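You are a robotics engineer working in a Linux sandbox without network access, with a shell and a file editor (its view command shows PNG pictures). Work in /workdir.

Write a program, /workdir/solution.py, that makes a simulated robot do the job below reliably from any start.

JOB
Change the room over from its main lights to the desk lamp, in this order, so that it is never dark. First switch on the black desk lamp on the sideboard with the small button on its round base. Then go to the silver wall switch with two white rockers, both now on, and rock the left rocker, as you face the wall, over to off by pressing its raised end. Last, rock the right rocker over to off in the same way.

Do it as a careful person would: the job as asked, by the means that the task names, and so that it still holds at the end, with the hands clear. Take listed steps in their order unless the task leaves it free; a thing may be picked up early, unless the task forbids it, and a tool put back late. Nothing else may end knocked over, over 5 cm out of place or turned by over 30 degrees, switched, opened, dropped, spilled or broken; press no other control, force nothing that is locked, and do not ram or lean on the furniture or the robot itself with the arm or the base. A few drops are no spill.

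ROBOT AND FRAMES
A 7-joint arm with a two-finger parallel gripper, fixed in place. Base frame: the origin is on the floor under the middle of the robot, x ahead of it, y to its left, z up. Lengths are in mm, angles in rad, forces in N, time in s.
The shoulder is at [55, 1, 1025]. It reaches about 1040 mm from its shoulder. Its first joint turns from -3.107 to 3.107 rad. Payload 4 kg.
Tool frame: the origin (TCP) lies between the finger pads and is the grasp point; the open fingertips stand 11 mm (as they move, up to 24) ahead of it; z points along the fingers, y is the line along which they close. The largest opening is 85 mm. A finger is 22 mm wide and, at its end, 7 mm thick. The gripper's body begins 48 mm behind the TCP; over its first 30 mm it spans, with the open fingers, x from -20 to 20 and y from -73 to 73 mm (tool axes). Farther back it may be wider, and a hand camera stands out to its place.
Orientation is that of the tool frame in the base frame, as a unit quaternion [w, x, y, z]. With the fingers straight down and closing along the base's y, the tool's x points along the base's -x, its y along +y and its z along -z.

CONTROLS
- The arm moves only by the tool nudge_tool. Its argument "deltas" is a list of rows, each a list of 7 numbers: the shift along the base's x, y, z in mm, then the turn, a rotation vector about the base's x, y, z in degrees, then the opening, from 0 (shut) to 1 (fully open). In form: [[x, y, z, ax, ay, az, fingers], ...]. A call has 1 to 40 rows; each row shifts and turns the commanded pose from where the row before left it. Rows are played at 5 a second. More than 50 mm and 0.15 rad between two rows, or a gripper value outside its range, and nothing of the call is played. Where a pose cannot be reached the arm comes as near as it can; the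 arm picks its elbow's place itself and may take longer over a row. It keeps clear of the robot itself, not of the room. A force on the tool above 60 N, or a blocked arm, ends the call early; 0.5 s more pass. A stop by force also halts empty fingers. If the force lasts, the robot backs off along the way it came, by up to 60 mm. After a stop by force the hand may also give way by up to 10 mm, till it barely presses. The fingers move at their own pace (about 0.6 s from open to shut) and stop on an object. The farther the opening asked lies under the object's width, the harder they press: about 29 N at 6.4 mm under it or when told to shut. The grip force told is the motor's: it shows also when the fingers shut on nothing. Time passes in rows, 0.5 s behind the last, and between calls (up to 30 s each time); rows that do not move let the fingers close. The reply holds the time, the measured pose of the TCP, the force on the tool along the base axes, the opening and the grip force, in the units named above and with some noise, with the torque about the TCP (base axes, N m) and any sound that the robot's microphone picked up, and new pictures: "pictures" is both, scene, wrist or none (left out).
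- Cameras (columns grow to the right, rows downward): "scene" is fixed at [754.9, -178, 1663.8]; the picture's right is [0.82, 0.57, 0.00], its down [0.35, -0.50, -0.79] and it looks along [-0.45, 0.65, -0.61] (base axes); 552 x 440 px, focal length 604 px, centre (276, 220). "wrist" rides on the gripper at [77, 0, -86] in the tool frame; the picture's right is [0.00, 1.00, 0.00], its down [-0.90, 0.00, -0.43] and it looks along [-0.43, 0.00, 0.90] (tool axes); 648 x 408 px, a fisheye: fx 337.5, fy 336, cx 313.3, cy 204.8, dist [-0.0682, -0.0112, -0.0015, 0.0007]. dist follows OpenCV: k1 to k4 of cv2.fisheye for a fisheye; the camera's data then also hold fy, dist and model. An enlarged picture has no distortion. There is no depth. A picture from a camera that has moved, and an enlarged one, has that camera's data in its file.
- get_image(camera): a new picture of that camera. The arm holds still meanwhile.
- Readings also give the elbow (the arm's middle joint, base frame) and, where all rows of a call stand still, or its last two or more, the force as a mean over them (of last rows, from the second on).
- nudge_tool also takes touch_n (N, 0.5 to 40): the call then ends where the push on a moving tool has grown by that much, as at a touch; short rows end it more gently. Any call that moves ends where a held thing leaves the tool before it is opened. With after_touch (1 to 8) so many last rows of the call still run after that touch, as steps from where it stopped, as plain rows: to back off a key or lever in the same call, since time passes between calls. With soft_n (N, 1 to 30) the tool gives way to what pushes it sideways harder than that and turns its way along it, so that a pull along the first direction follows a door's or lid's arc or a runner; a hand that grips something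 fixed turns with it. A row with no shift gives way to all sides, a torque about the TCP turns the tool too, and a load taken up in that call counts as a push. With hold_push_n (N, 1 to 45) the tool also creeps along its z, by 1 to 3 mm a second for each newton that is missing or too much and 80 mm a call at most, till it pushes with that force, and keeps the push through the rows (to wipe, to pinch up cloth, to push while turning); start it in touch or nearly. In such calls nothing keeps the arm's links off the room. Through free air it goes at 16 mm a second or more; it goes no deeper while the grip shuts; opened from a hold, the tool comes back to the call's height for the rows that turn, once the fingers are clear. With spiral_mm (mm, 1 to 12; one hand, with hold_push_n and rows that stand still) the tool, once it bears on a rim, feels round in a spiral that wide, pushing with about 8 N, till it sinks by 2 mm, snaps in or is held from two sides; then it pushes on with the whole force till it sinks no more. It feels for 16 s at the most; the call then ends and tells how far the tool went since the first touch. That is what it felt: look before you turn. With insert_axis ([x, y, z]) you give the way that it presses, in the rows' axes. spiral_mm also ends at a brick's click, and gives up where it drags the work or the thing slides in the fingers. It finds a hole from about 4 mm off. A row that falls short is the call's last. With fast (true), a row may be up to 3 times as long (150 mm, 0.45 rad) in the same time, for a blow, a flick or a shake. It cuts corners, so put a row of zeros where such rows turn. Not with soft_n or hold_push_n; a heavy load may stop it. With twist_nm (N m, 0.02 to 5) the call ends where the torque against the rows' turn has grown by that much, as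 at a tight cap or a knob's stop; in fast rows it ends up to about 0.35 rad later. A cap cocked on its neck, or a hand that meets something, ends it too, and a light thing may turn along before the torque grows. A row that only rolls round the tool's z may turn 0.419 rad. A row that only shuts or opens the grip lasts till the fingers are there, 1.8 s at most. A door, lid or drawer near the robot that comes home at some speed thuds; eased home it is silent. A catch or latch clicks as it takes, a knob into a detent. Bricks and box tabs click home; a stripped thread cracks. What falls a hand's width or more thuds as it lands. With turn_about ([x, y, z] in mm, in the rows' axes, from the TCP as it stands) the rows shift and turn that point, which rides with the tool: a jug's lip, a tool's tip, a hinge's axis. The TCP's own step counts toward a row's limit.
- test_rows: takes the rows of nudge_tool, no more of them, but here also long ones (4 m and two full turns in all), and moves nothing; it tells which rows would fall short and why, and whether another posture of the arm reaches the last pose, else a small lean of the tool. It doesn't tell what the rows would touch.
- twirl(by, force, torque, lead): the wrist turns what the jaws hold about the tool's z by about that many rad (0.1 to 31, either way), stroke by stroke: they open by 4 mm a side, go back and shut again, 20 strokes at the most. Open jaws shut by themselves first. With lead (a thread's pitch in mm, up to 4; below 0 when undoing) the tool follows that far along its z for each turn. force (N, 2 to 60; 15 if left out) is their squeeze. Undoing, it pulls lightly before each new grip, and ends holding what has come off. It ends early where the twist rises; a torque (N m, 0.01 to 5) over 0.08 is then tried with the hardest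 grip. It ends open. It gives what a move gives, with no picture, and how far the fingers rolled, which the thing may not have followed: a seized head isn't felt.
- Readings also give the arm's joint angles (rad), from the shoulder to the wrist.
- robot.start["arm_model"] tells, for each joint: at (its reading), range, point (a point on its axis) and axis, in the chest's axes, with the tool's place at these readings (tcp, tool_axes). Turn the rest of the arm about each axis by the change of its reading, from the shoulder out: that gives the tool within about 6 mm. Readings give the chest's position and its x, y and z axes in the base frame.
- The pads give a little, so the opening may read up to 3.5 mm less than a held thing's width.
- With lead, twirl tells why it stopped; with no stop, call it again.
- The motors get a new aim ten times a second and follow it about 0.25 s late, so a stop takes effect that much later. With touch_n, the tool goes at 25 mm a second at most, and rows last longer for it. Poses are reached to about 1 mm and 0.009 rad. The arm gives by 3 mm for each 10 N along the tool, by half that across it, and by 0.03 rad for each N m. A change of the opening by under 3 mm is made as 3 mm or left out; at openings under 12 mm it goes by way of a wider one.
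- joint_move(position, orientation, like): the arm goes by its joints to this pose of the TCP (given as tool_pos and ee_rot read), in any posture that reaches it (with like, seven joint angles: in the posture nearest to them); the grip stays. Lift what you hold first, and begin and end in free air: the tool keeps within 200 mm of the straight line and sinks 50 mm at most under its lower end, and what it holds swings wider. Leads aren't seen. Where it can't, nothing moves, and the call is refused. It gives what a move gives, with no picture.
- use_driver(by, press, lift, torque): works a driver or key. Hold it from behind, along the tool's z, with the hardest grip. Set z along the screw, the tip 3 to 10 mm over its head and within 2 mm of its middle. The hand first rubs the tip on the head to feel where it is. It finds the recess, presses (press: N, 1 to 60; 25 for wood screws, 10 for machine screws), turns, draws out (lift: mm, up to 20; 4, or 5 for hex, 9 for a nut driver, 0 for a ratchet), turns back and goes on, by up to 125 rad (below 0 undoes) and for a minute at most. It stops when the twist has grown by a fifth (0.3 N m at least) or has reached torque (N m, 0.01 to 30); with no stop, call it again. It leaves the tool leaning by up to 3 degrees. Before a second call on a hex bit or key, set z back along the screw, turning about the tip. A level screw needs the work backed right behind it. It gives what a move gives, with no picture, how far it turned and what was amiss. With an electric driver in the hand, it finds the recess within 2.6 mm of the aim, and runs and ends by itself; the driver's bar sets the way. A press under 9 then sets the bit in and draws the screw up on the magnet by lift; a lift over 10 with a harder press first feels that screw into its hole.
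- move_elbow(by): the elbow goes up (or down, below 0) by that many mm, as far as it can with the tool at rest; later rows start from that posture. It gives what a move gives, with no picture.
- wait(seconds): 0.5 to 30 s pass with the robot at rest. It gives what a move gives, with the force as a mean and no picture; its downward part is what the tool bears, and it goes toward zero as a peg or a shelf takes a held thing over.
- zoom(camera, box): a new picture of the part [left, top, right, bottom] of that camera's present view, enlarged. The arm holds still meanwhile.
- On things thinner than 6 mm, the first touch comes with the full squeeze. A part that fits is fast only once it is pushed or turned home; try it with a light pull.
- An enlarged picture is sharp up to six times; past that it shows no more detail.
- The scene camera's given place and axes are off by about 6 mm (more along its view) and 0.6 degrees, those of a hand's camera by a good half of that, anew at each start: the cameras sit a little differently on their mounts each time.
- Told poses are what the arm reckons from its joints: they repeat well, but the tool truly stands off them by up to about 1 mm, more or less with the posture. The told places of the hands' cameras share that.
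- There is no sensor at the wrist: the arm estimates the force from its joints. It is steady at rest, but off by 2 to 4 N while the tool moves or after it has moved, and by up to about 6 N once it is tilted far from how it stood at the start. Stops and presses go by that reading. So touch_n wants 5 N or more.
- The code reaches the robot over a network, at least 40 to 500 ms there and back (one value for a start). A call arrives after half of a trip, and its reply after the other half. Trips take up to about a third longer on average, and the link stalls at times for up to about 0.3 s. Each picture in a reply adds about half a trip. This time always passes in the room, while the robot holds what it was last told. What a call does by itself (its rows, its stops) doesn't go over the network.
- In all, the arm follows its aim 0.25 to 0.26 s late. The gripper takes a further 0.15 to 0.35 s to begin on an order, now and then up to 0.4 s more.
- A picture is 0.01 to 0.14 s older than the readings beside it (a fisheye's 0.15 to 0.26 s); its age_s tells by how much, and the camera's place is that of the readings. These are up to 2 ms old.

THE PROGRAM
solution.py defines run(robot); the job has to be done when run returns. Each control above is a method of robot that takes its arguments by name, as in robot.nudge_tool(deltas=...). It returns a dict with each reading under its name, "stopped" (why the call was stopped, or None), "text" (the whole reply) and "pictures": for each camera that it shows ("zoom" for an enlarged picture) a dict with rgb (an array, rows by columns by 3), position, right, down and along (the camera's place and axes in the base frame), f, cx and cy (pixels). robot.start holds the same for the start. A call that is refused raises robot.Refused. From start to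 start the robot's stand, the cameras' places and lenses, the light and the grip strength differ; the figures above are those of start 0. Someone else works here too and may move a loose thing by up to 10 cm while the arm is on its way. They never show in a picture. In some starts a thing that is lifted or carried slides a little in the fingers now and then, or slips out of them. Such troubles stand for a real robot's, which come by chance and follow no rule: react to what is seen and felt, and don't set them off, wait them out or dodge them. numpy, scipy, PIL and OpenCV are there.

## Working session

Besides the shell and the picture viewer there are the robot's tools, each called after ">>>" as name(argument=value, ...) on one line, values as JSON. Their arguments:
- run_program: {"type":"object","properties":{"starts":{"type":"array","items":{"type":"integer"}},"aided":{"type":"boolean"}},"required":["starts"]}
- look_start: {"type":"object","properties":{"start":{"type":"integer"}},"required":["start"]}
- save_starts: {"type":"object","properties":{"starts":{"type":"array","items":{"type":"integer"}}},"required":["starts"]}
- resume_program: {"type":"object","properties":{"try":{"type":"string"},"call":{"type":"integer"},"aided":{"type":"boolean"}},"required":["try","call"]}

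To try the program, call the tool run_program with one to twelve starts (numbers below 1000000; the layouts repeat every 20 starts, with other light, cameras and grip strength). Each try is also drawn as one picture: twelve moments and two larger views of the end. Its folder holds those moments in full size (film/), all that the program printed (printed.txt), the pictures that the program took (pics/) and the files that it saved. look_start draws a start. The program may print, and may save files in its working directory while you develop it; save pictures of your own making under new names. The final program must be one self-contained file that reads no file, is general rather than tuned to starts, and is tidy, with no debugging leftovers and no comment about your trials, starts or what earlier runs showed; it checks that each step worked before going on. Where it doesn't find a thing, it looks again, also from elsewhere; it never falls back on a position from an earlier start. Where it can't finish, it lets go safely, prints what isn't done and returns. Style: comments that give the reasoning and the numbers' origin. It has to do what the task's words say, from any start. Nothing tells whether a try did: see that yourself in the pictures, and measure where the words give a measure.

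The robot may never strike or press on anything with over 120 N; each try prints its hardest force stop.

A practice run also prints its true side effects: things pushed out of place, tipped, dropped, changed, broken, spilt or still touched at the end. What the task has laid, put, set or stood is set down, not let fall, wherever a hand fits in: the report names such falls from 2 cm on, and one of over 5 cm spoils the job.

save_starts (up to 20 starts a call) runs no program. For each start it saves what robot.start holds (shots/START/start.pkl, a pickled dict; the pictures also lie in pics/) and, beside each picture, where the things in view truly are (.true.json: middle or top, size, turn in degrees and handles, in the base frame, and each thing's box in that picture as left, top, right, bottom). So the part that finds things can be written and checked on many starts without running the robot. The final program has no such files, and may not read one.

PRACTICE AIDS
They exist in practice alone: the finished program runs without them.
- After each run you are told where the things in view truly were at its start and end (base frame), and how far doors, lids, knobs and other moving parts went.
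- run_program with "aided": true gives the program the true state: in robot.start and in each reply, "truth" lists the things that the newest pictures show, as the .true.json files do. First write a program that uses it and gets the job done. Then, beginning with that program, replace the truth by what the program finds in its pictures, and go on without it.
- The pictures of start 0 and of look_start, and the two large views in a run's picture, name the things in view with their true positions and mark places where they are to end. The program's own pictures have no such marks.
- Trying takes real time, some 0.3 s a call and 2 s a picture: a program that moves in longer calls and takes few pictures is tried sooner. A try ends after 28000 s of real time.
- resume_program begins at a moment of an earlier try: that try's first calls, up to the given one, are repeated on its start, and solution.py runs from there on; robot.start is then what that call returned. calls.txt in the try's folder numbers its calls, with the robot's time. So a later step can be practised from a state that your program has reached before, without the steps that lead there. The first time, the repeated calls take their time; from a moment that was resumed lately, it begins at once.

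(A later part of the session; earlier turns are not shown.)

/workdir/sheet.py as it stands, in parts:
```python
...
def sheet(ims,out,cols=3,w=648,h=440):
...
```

>>> run_program(starts=[552232,663333,774434,885535,996636,123457,234578,345679,456792,567893,678914,789015])

```text
start 552232: the program ran to its end; ended at 138 s after 51 calls; force stops 0; side effects: none; picture: runs/014_start552232/film.png
truly, at the start (base frame, mm): desk lamp switch middle [188.0, 701.0, 822.0], slid to -0.0 (shut 0.0, open 2.0); light switch rocker middle [686.0, 422.0, 1243.0], turned to 7.0 degrees (shut -7.0, open 7.0); second light switch rocker middle [705.0, 403.0, 1243.0], turned to 7.0 degrees (shut -7.0, open 7.0)
truly, at the end (base frame, mm): desk lamp switch middle [188.0, 701.0, 822.0], slid to -0.0 (shut 0.0, open 2.0); light switch rocker middle [686.0, 422.0, 1243.0], turned to -7.0 degrees (shut -7.0, open 7.0); second light switch rocker middle [705.0, 403.0, 1243.0], turned to -7.0 degrees (shut -7.0, open 7.0)
truly, parts that move: desk lamp switch slides from 0 (shut) to 2 (open) mm: -0 at the start, -0 to 1.5 on the way, -0 at the end; light switch rocker turns from -7 (shut) to 7 (open) degrees: 7 at the start, -7 to 7 on the way, -7 at the end; second light switch rocker turns from -7 (shut) to 7 (open) degrees: 7 at the start, -7 to 7 on the way, -7 at the end
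Done: switch on the desk lamp.
Done: rock the left rocker to off.
Done: rock the right rocker to off.

start 663333: the program ran to its end; ended at 113 s after 52 calls; force stops 0; side effects: none; picture: runs/014_start663333/film.png
truly, at the start (base frame, mm): desk lamp switch middle [188.0, 631.0, 822.0], slid to -0.0 (shut 0.0, open 2.0); light switch rocker middle [686.0, 351.0, 1243.0], turned to 7.0 degrees (shut -7.0, open 7.0); second light switch rocker middle [705.0, 332.0, 1243.0], turned to 7.0 degrees (shut -7.0, open 7.0)
truly, at the end (base frame, mm): desk lamp switch middle [188.0, 631.0, 822.0], slid to -0.0 (shut 0.0, open 2.0); light switch rocker middle [686.0, 351.0, 1243.0], turned to -7.0 degrees (shut -7.0, open 7.0); second light switch rocker middle [705.0, 332.0, 1243.0], turned to -7.0 degrees (shut -7.0, open 7.0)
truly, parts that move: desk lamp switch slides from 0 (shut) to 2 (open) mm: -0 at the start, -0 to 1.5 on the way, -0 at the end; light switch rocker turns from -7 (shut) to 7 (open) degrees: 7 at the start, -7 to 7 on the way, -7 at the end; second light switch rocker turns from -7 (shut) to 7 (open) degrees: 7 at the start, -7 to 7 on the way, -7 at the end
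Done: switch on the desk lamp.
Done: rock the left rocker to off.
Done: rock the right rocker to off.

start 774434: the program ran to its end; ended at 128 s after 51 calls; force stops 0; side effects: none; picture: runs/014_start774434/film.png
truly, at the start (base frame, mm): desk lamp switch middle [152.0, 666.0, 822.0], slid to -0.0 (shut 0.0, open 2.0); light switch rocker middle [651.0, 387.0, 1243.0], turned to 7.0 degrees (shut -7.0, open 7.0); second light switch rocker middle [670.0, 368.0, 1243.0], turned to 7.0 degrees (shut -7.0, open 7.0)
truly, at the end (base frame, mm): desk lamp switch middle [152.0, 666.0, 822.0], slid to -0.0 (shut 0.0, open 2.0); light switch rocker middle [651.0, 387.0, 1243.0], turned to -7.0 degrees (shut -7.0, open 7.0); second light switch rocker middle [670.0, 368.0, 1243.0], turned to -7.0 degrees (shut -7.0, open 7.0)
truly, parts that move: desk lamp switch slides from 0 (shut) to 2 (open) mm: -0 at the start, -0 to 1.7 on the way, -0 at the end; light switch rocker turns from -7 (shut) to 7 (open) degrees: 7 at the start, -7 to 7 on the way, -7 at the end; second light switch rocker turns from -7 (shut) to 7 (open) degrees: 7 at the start, -7 to 7 on the way, -7 at the end
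Done: switch on the desk lamp.
Done: rock the left rocker to off.
Done: rock the right rocker to off.

start 885535: the program ran to its end; ended at 129 s after 51 calls; force stops 0; side effects: none; picture: runs/014_start885535/film.png
truly, at the start (base frame, mm): desk lamp switch middle [188.0, 701.0, 822.0], slid to -0.0 (shut 0.0, open 2.0); light switch rocker middle [686.0, 422.0, 1243.0], turned to 7.0 degrees (shut -7.0, open 7.0); second light switch rocker middle [705.0, 403.0, 1243.0], turned to 7.0 degrees (shut -7.0, open 7.0)
truly, at the end (base frame, mm): desk lamp switch middle [188.0, 701.0, 822.0], slid to -0.0 (shut 0.0, open 2.0); light switch rocker middle [686.0, 422.0, 1243.0], turned to -7.0 degrees (shut -7.0, open 7.0); second light switch rocker middle [705.0, 403.0, 1243.0], turned to -7.0 degrees (shut -7.0, open 7.0)
truly, parts that move: desk lamp switch slides from 0 (shut) to 2 (open) mm: -0 at the start, -0 to 1.6 on the way, -0 at the end; light switch rocker turns from -7 (shut) to 7 (open) degrees: 7 at the start, -7 to 7 on the way, -7 at the end; second light switch rocker turns from -7 (shut) to 7 (open) degrees: 7 at the start, -7 to 7 on the way, -7 at the end
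Done: switch on the desk lamp.
Done: rock the left rocker to off.
Done: rock the right rocker to off.

start 996636: the program ran to its end; ended at 116 s after 51 calls; force stops 0; side effects: none; picture: runs/014_start996636/film.png
truly, at the start (base frame, mm): desk lamp switch middle [188.0, 631.0, 822.0], slid to -0.0 (shut 0.0, open 2.0); light switch rocker middle [686.0, 351.0, 1243.0], turned to 7.0 degrees (shut -7.0, open 7.0); second light switch rocker middle [705.0, 332.0, 1243.0], turned to 7.0 degrees (shut -7.0, open 7.0)
truly, at the end (base frame, mm): desk lamp switch middle [188.0, 631.0, 822.0], slid to -0.0 (shut 0.0, open 2.0); light switch rocker middle [686.0, 351.0, 1243.0], turned to -7.0 degrees (shut -7.0, open 7.0); second light switch rocker middle [705.0, 332.0, 1243.0], turned to -7.0 degrees (shut -7.0, open 7.0)
truly, parts that move: desk lamp switch slides from 0 (shut) to 2 (open) mm: -0 at the start, -0 to 1.6 on the way, -0 at the end; light switch rocker turns from -7 (shut) to 7 (open) degrees: 7 at the start, -7 to 7 on the way, -7 at the end; second light switch rocker turns from -7 (shut) to 7 (open) degrees: 7 at the start, -7 to 7 on the way, -7 at the end
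Done: switch on the desk lamp.
Done: rock the left rocker to off.
Done: rock the right rocker to off.

start 123457: the program ran to its end; ended at 119 s after 51 calls; force stops 0; side effects: none; picture: runs/014_start123457/film.png
truly, at the start (base frame, mm): desk lamp switch middle [152.0, 666.0, 822.0], slid to -0.0 (shut 0.0, open 2.0); light switch rocker middle [651.0, 387.0, 1243.0], turned to 7.0 degrees (shut -7.0, open 7.0); second light switch rocker middle [670.0, 368.0, 1243.0], turned to 7.0 degrees (shut -7.0, open 7.0)
truly, at the end (base frame, mm): desk lamp switch middle [152.0, 666.0, 822.0], slid to -0.0 (shut 0.0, open 2.0); light switch rocker middle [651.0, 387.0, 1243.0], turned to -7.0 degrees (shut -7.0, open 7.0); second light switch rocker middle [670.0, 368.0, 1243.0], turned to -7.0 degrees (shut -7.0, open 7.0)
truly, parts that move: desk lamp switch slides from 0 (shut) to 2 (open) mm: -0 at the start, -0 to 1.6 on the way, -0 at the end; light switch rocker turns from -7 (shut) to 7 (open) degrees: 7 at the start, -7 to 7 on the way, -7 at the end; second light switch rocker turns from -7 (shut) to 7 (open) degrees: 7 at the start, -7 to 7 on the way, -7 at the end
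Done: switch on the desk lamp.
Done: rock the left rocker to off.
Done: rock the right rocker to off.

start 234578: the program ran to its end; ended at 110 s after 51 calls; force stops 0; side effects: none; picture: runs/014_start234578/film.png
truly, at the start (base frame, mm): desk lamp switch middle [152.0, 666.0, 822.0], slid to -0.0 (shut 0.0, open 2.0); light switch rocker middle [651.0, 387.0, 1243.0], turned to 7.0 degrees (shut -7.0, open 7.0); second light switch rocker middle [670.0, 368.0, 1243.0], turned to 7.0 degrees (shut -7.0, open 7.0)
truly, at the end (base frame, mm): desk lamp switch middle [152.0, 666.0, 822.0], slid to -0.0 (shut 0.0, open 2.0); light switch rocker middle [651.0, 387.0, 1243.0], turned to -7.0 degrees (shut -7.0, open 7.0); second light switch rocker middle [670.0, 368.0, 1243.0], turned to -7.0 degrees (shut -7.0, open 7.0)
truly, parts that move: desk lamp switch slides from 0 (shut) to 2 (open) mm: -0 at the start, -0 to 1.7 on the way, -0 at the end; light switch rocker turns from -7 (shut) to 7 (open) degrees: 7 at the start, -7 to 7 on the way, -7 at the end; second light switch rocker turns from -7 (shut) to 7 (open) degrees: 7 at the start, -7 to 7 on the way, -7 at the end
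Done: switch on the desk lamp.
Done: rock the left rocker to off.
Done: rock the right rocker to off.

start 345679: the program ran to its end; ended at 127 s after 52 calls; force stops 0; side effects: none; picture: runs/014_start345679/film.png
truly, at the start (base frame, mm): desk lamp switch middle [152.0, 666.0, 822.0], slid to -0.0 (shut 0.0, open 2.0); light switch rocker middle [651.0, 387.0, 1243.0], turned to 7.0 degrees (shut -7.0, open 7.0); second light switch rocker middle [670.0, 368.0, 1243.0], turned to 7.0 degrees (shut -7.0, open 7.0)
truly, at the end (base frame, mm): desk lamp switch middle [152.0, 666.0, 822.0], slid to -0.0 (shut 0.0, open 2.0); light switch rocker middle [651.0, 387.0, 1243.0], turned to -7.0 degrees (shut -7.0, open 7.0); second light switch rocker middle [670.0, 368.0, 1243.0], turned to -7.0 degrees (shut -7.0, open 7.0)
truly, parts that move: desk lamp switch slides from 0 (shut) to 2 (open) mm: -0 at the start, -0 to 1.6 on the way, -0 at the end; light switch rocker turns from -7 (shut) to 7 (open) degrees: 7 at the start, -7 to 7 on the way, -7 at the end; second light switch rocker turns from -7 (shut) to 7 (open) degrees: 7 at the start, -7 to 7 on the way, -7 at the end
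Done: switch on the desk lamp.
Done: rock the left rocker to off.
Done: rock the right rocker to off.

start 456792: the program ran to its end; ended at 114 s after 51 calls; force stops 0; side effects: none; picture: runs/014_start456792/film.png
truly, at the start (base frame, mm): desk lamp switch middle [188.0, 701.0, 822.0], slid to -0.0 (shut 0.0, open 2.0); light switch rocker middle [686.0, 422.0, 1243.0], turned to 7.0 degrees (shut -7.0, open 7.0); second light switch rocker middle [705.0, 403.0, 1243.0], turned to 7.0 degrees (shut -7.0, open 7.0)
truly, at the end (base frame, mm): desk lamp switch middle [188.0, 701.0, 822.0], slid to -0.0 (shut 0.0, open 2.0); light switch rocker middle [686.0, 422.0, 1243.0], turned to -7.0 degrees (shut -7.0, open 7.0); second light switch rocker middle [705.0, 403.0, 1243.0], turned to -7.0 degrees (shut -7.0, open 7.0)
truly, parts that move: desk lamp switch slides from 0 (shut) to 2 (open) mm: -0 at the start, -0 to 1.7 on the way, -0 at the end; light switch rocker turns from -7 (shut) to 7 (open) degrees: 7 at the start, -7 to 7 on the way, -7 at the end; second light switch rocker turns from -7 (shut) to 7 (open) degrees: 7 at the start, -7 to 7 on the way, -7 at the end
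Done: switch on the desk lamp.
Done: rock the left rocker to off.
Done: rock the right rocker to off.

start 567893: the program ran to its end; ended at 111 s after 51 calls; force stops 0; side effects: none; picture: runs/014_start567893/film.png
truly, at the start (base frame, mm): desk lamp switch middle [188.0, 631.0, 822.0], slid to -0.0 (shut 0.0, open 2.0); light switch rocker middle [686.0, 351.0, 1243.0], turned to 7.0 degrees (shut -7.0, open 7.0); second light switch rocker middle [705.0, 332.0, 1243.0], turned to 7.0 degrees (shut -7.0, open 7.0)
truly, at the end (base frame, mm): light switch rocker middle [686.0, 351.0, 1243.0], turned to -7.0 degrees (shut -7.0, open 7.0); second light switch rocker middle [705.0, 332.0, 1243.0], turned to -6.9 degrees (shut -7.0, open 7.0)
truly, parts that move: desk lamp switch slides from 0 (shut) to 2 (open) mm: -0 at the start, -0 to 1.8 on the way, -0 at the end; light switch rocker turns from -7 (shut) to 7 (open) degrees: 7 at the start, -7 to 7 on the way, -7 at the end; second light switch rocker turns from -7 (shut) to 7 (open) degrees: 7 at the start, -7 to 7 on the way, -6.9 at the end
Done: switch on the desk lamp.
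Done: rock the left rocker to off.
Done: rock the right rocker to off.

start 678914: the program ran to its end; ended at 121 s after 51 calls; force stops 0; side effects: none; picture: runs/014_start678914/film.png
truly, at the start (base frame, mm): desk lamp switch middle [152.0, 666.0, 822.0], slid to -0.0 (shut 0.0, open 2.0); light switch rocker middle [651.0, 387.0, 1243.0], turned to 7.0 degrees (shut -7.0, open 7.0); second light switch rocker middle [670.0, 368.0, 1243.0], turned to 7.0 degrees (shut -7.0, open 7.0)
truly, at the end (base frame, mm): desk lamp switch middle [152.0, 666.0, 822.0], slid to -0.0 (shut 0.0, open 2.0); light switch rocker middle [651.0, 387.0, 1243.0], turned to -7.0 degrees (shut -7.0, open 7.0); second light switch rocker middle [670.0, 368.0, 1243.0], turned to -7.0 degrees (shut -7.0, open 7.0)
truly, parts that move: desk lamp switch slides from 0 (shut) to 2 (open) mm: -0 at the start, -0 to 1.5 on the way, -0 at the end; light switch rocker turns from -7 (shut) to 7 (open) degrees: 7 at the start, -7 to 7 on the way, -7 at the end; second light switch rocker turns from -7 (shut) to 7 (open) degrees: 7 at the start, -7 to 7 on the way, -7 at the end
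Done: switch on the desk lamp.
Done: rock the left rocker to off.
Done: rock the right rocker to off.

start 789015: the program ran to its end; ended at 118 s after 51 calls; force stops 0; side effects: none; picture: runs/014_start789015/film.png
truly, at the start (base frame, mm): desk lamp switch middle [188.0, 701.0, 822.0], slid to -0.0 (shut 0.0, open 2.0); light switch rocker middle [686.0, 422.0, 1243.0], turned to 7.0 degrees (shut -7.0, open 7.0); second light switch rocker middle [705.0, 403.0, 1243.0], turned to 7.0 degrees (shut -7.0, open 7.0)
truly, at the end (base frame, mm): desk lamp switch middle [188.0, 701.0, 822.0], slid to -0.0 (shut 0.0, open 2.0); light switch rocker middle [686.0, 422.0, 1243.0], turned to -7.0 degrees (shut -7.0, open 7.0); second light switch rocker middle [705.0, 403.0, 1243.0], turned to -7.0 degrees (shut -7.0, open 7.0)
truly, parts that move: desk lamp switch slides from 0 (shut) to 2 (open) mm: -0 at the start, -0 to 1.6 on the way, -0 at the end; light switch rocker turns from -7 (shut) to 7 (open) degrees: 7 at the start, -7 to 7 on the way, -7 at the end; second light switch rocker turns from -7 (shut) to 7 (open) degrees: 7 at the start, -7 to 7 on the way, -7 at the end
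Done: switch on the desk lamp.
Done: rock the left rocker to off.
Done: rock the right rocker to off.
```

```bash
cd /workdir && python3 - <<'EOF'
import glob,numpy as np,sheet
from PIL import Image
ims=[]
for d in sorted(glob.glob('runs/01[34]_start*')):
    im=np.array(Image.open(d+'/film.png').convert('RGB'))
    ims.append((d.split('start')[1],im[600:]))
print(len(ims))
sheet.sheet(ims,'v/a.jpg',3,640,200)
EOF
cat runs/014_start*/printed.txt | sort | uniq -c; md5sum solution.py main.py runs/014_start552232/solution.py
```

```text
24
     12 Done: rock the left rocker to off.
     12 Done: rock the right rocker to off.
     12 Done: switch on the desk lamp.
0fc3a8b89607c5fa636c28958272a701  solution.py
0fc3a8b89607c5fa636c28958272a701  main.py
0fc3a8b89607c5fa636c28958272a701  runs/014_start552232/solution.py
```

View /workdir/v/a.jpg

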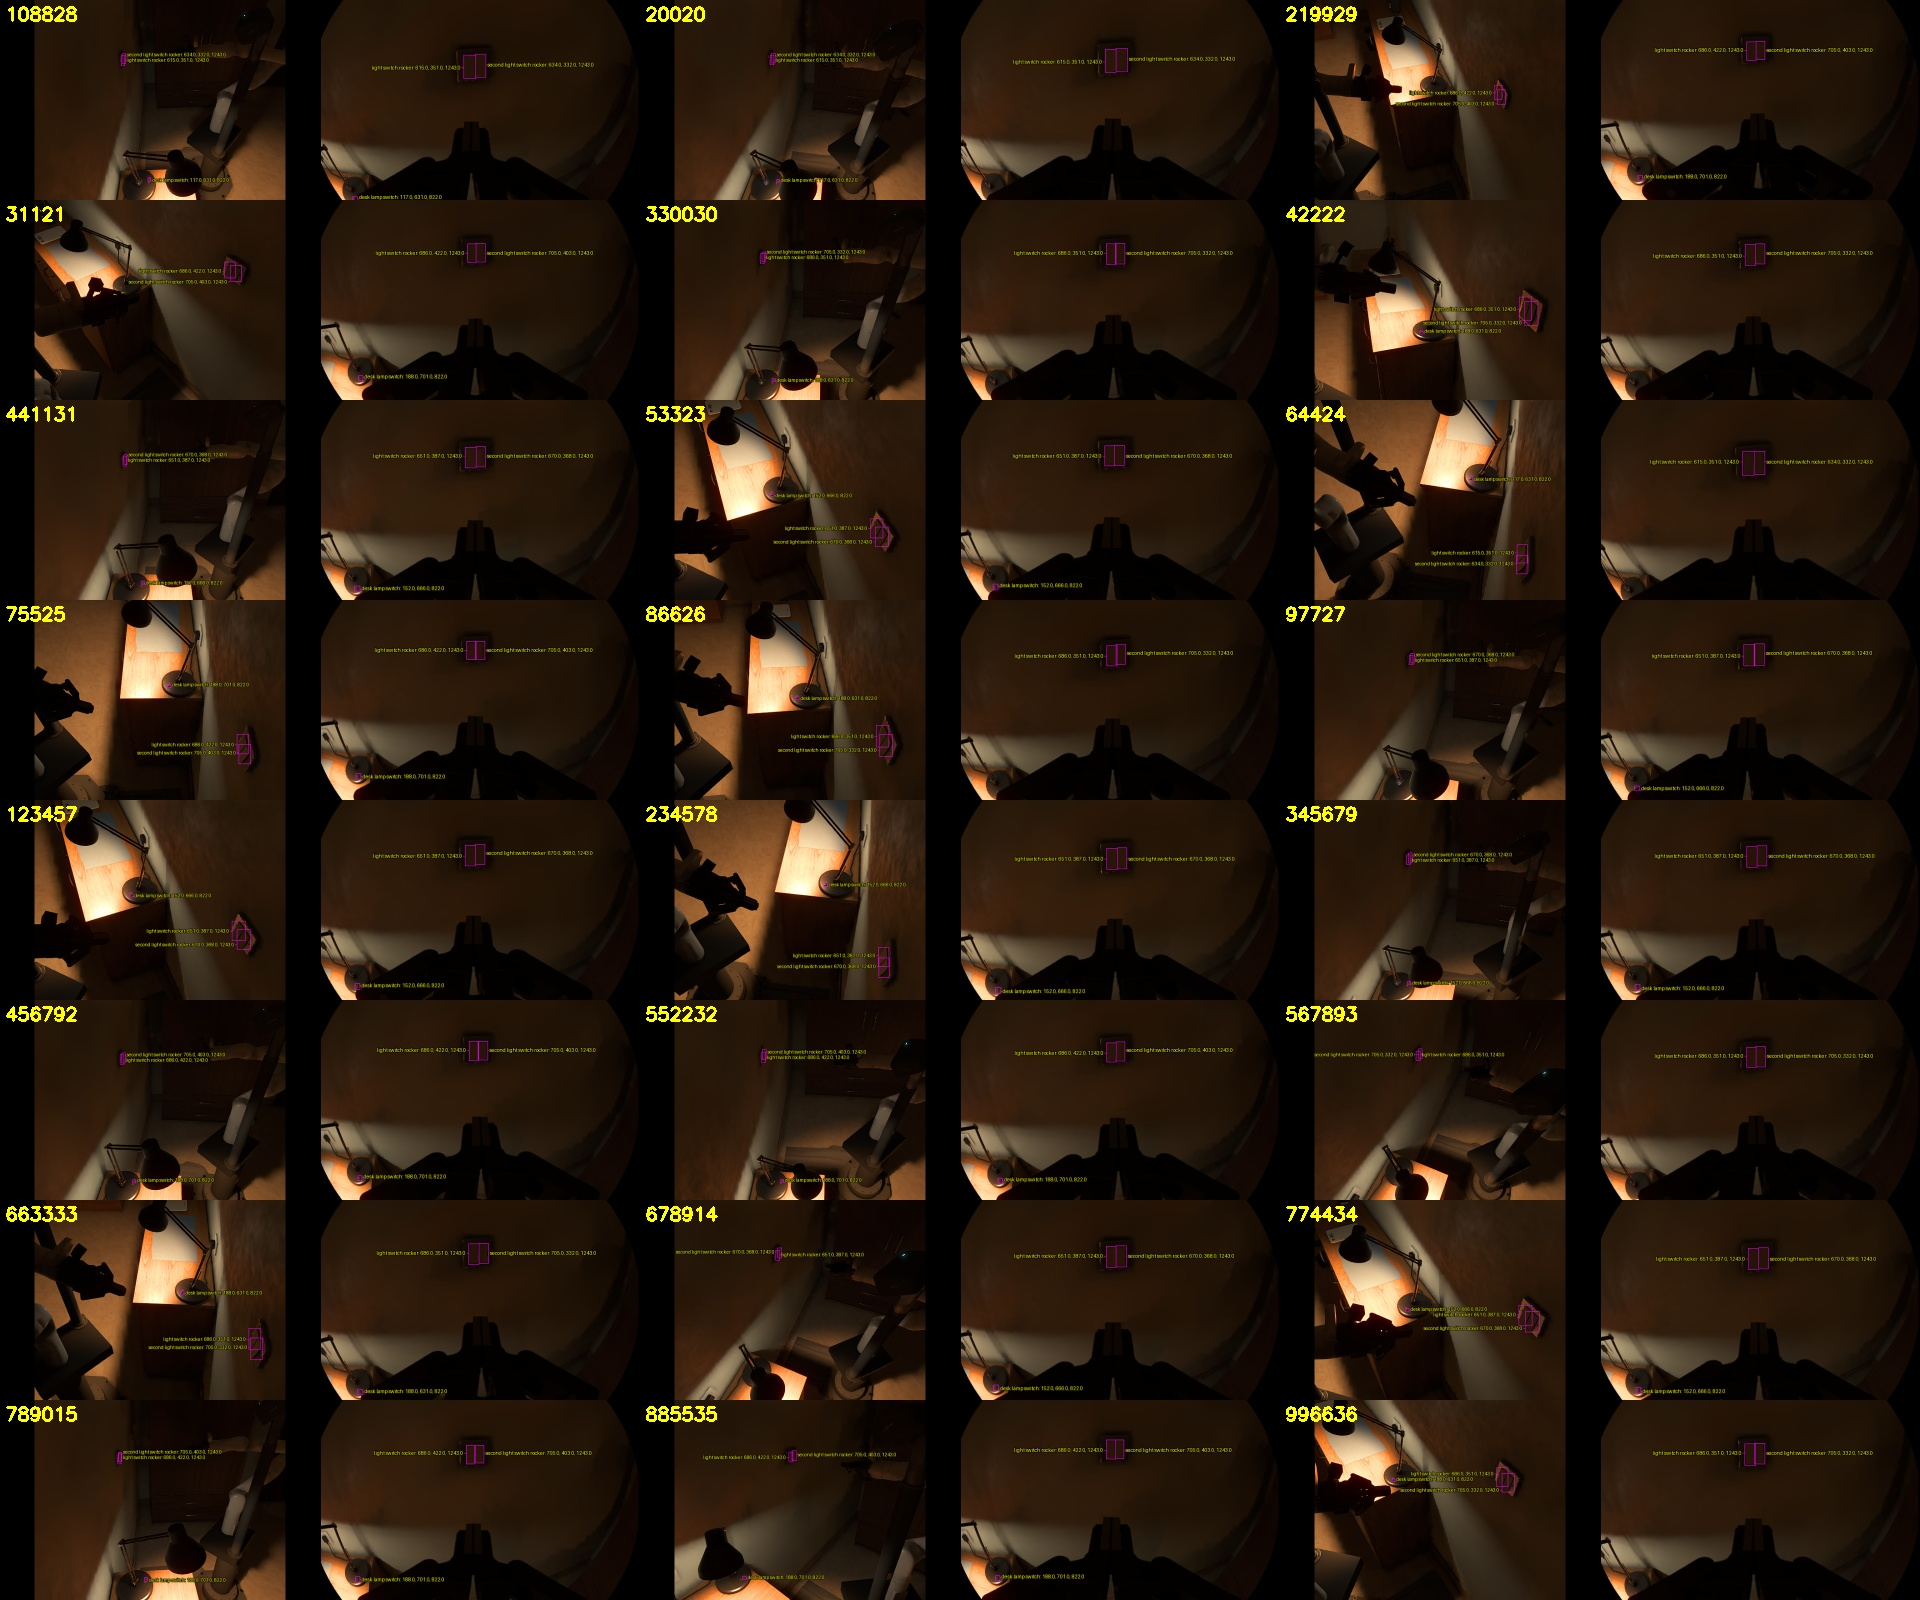

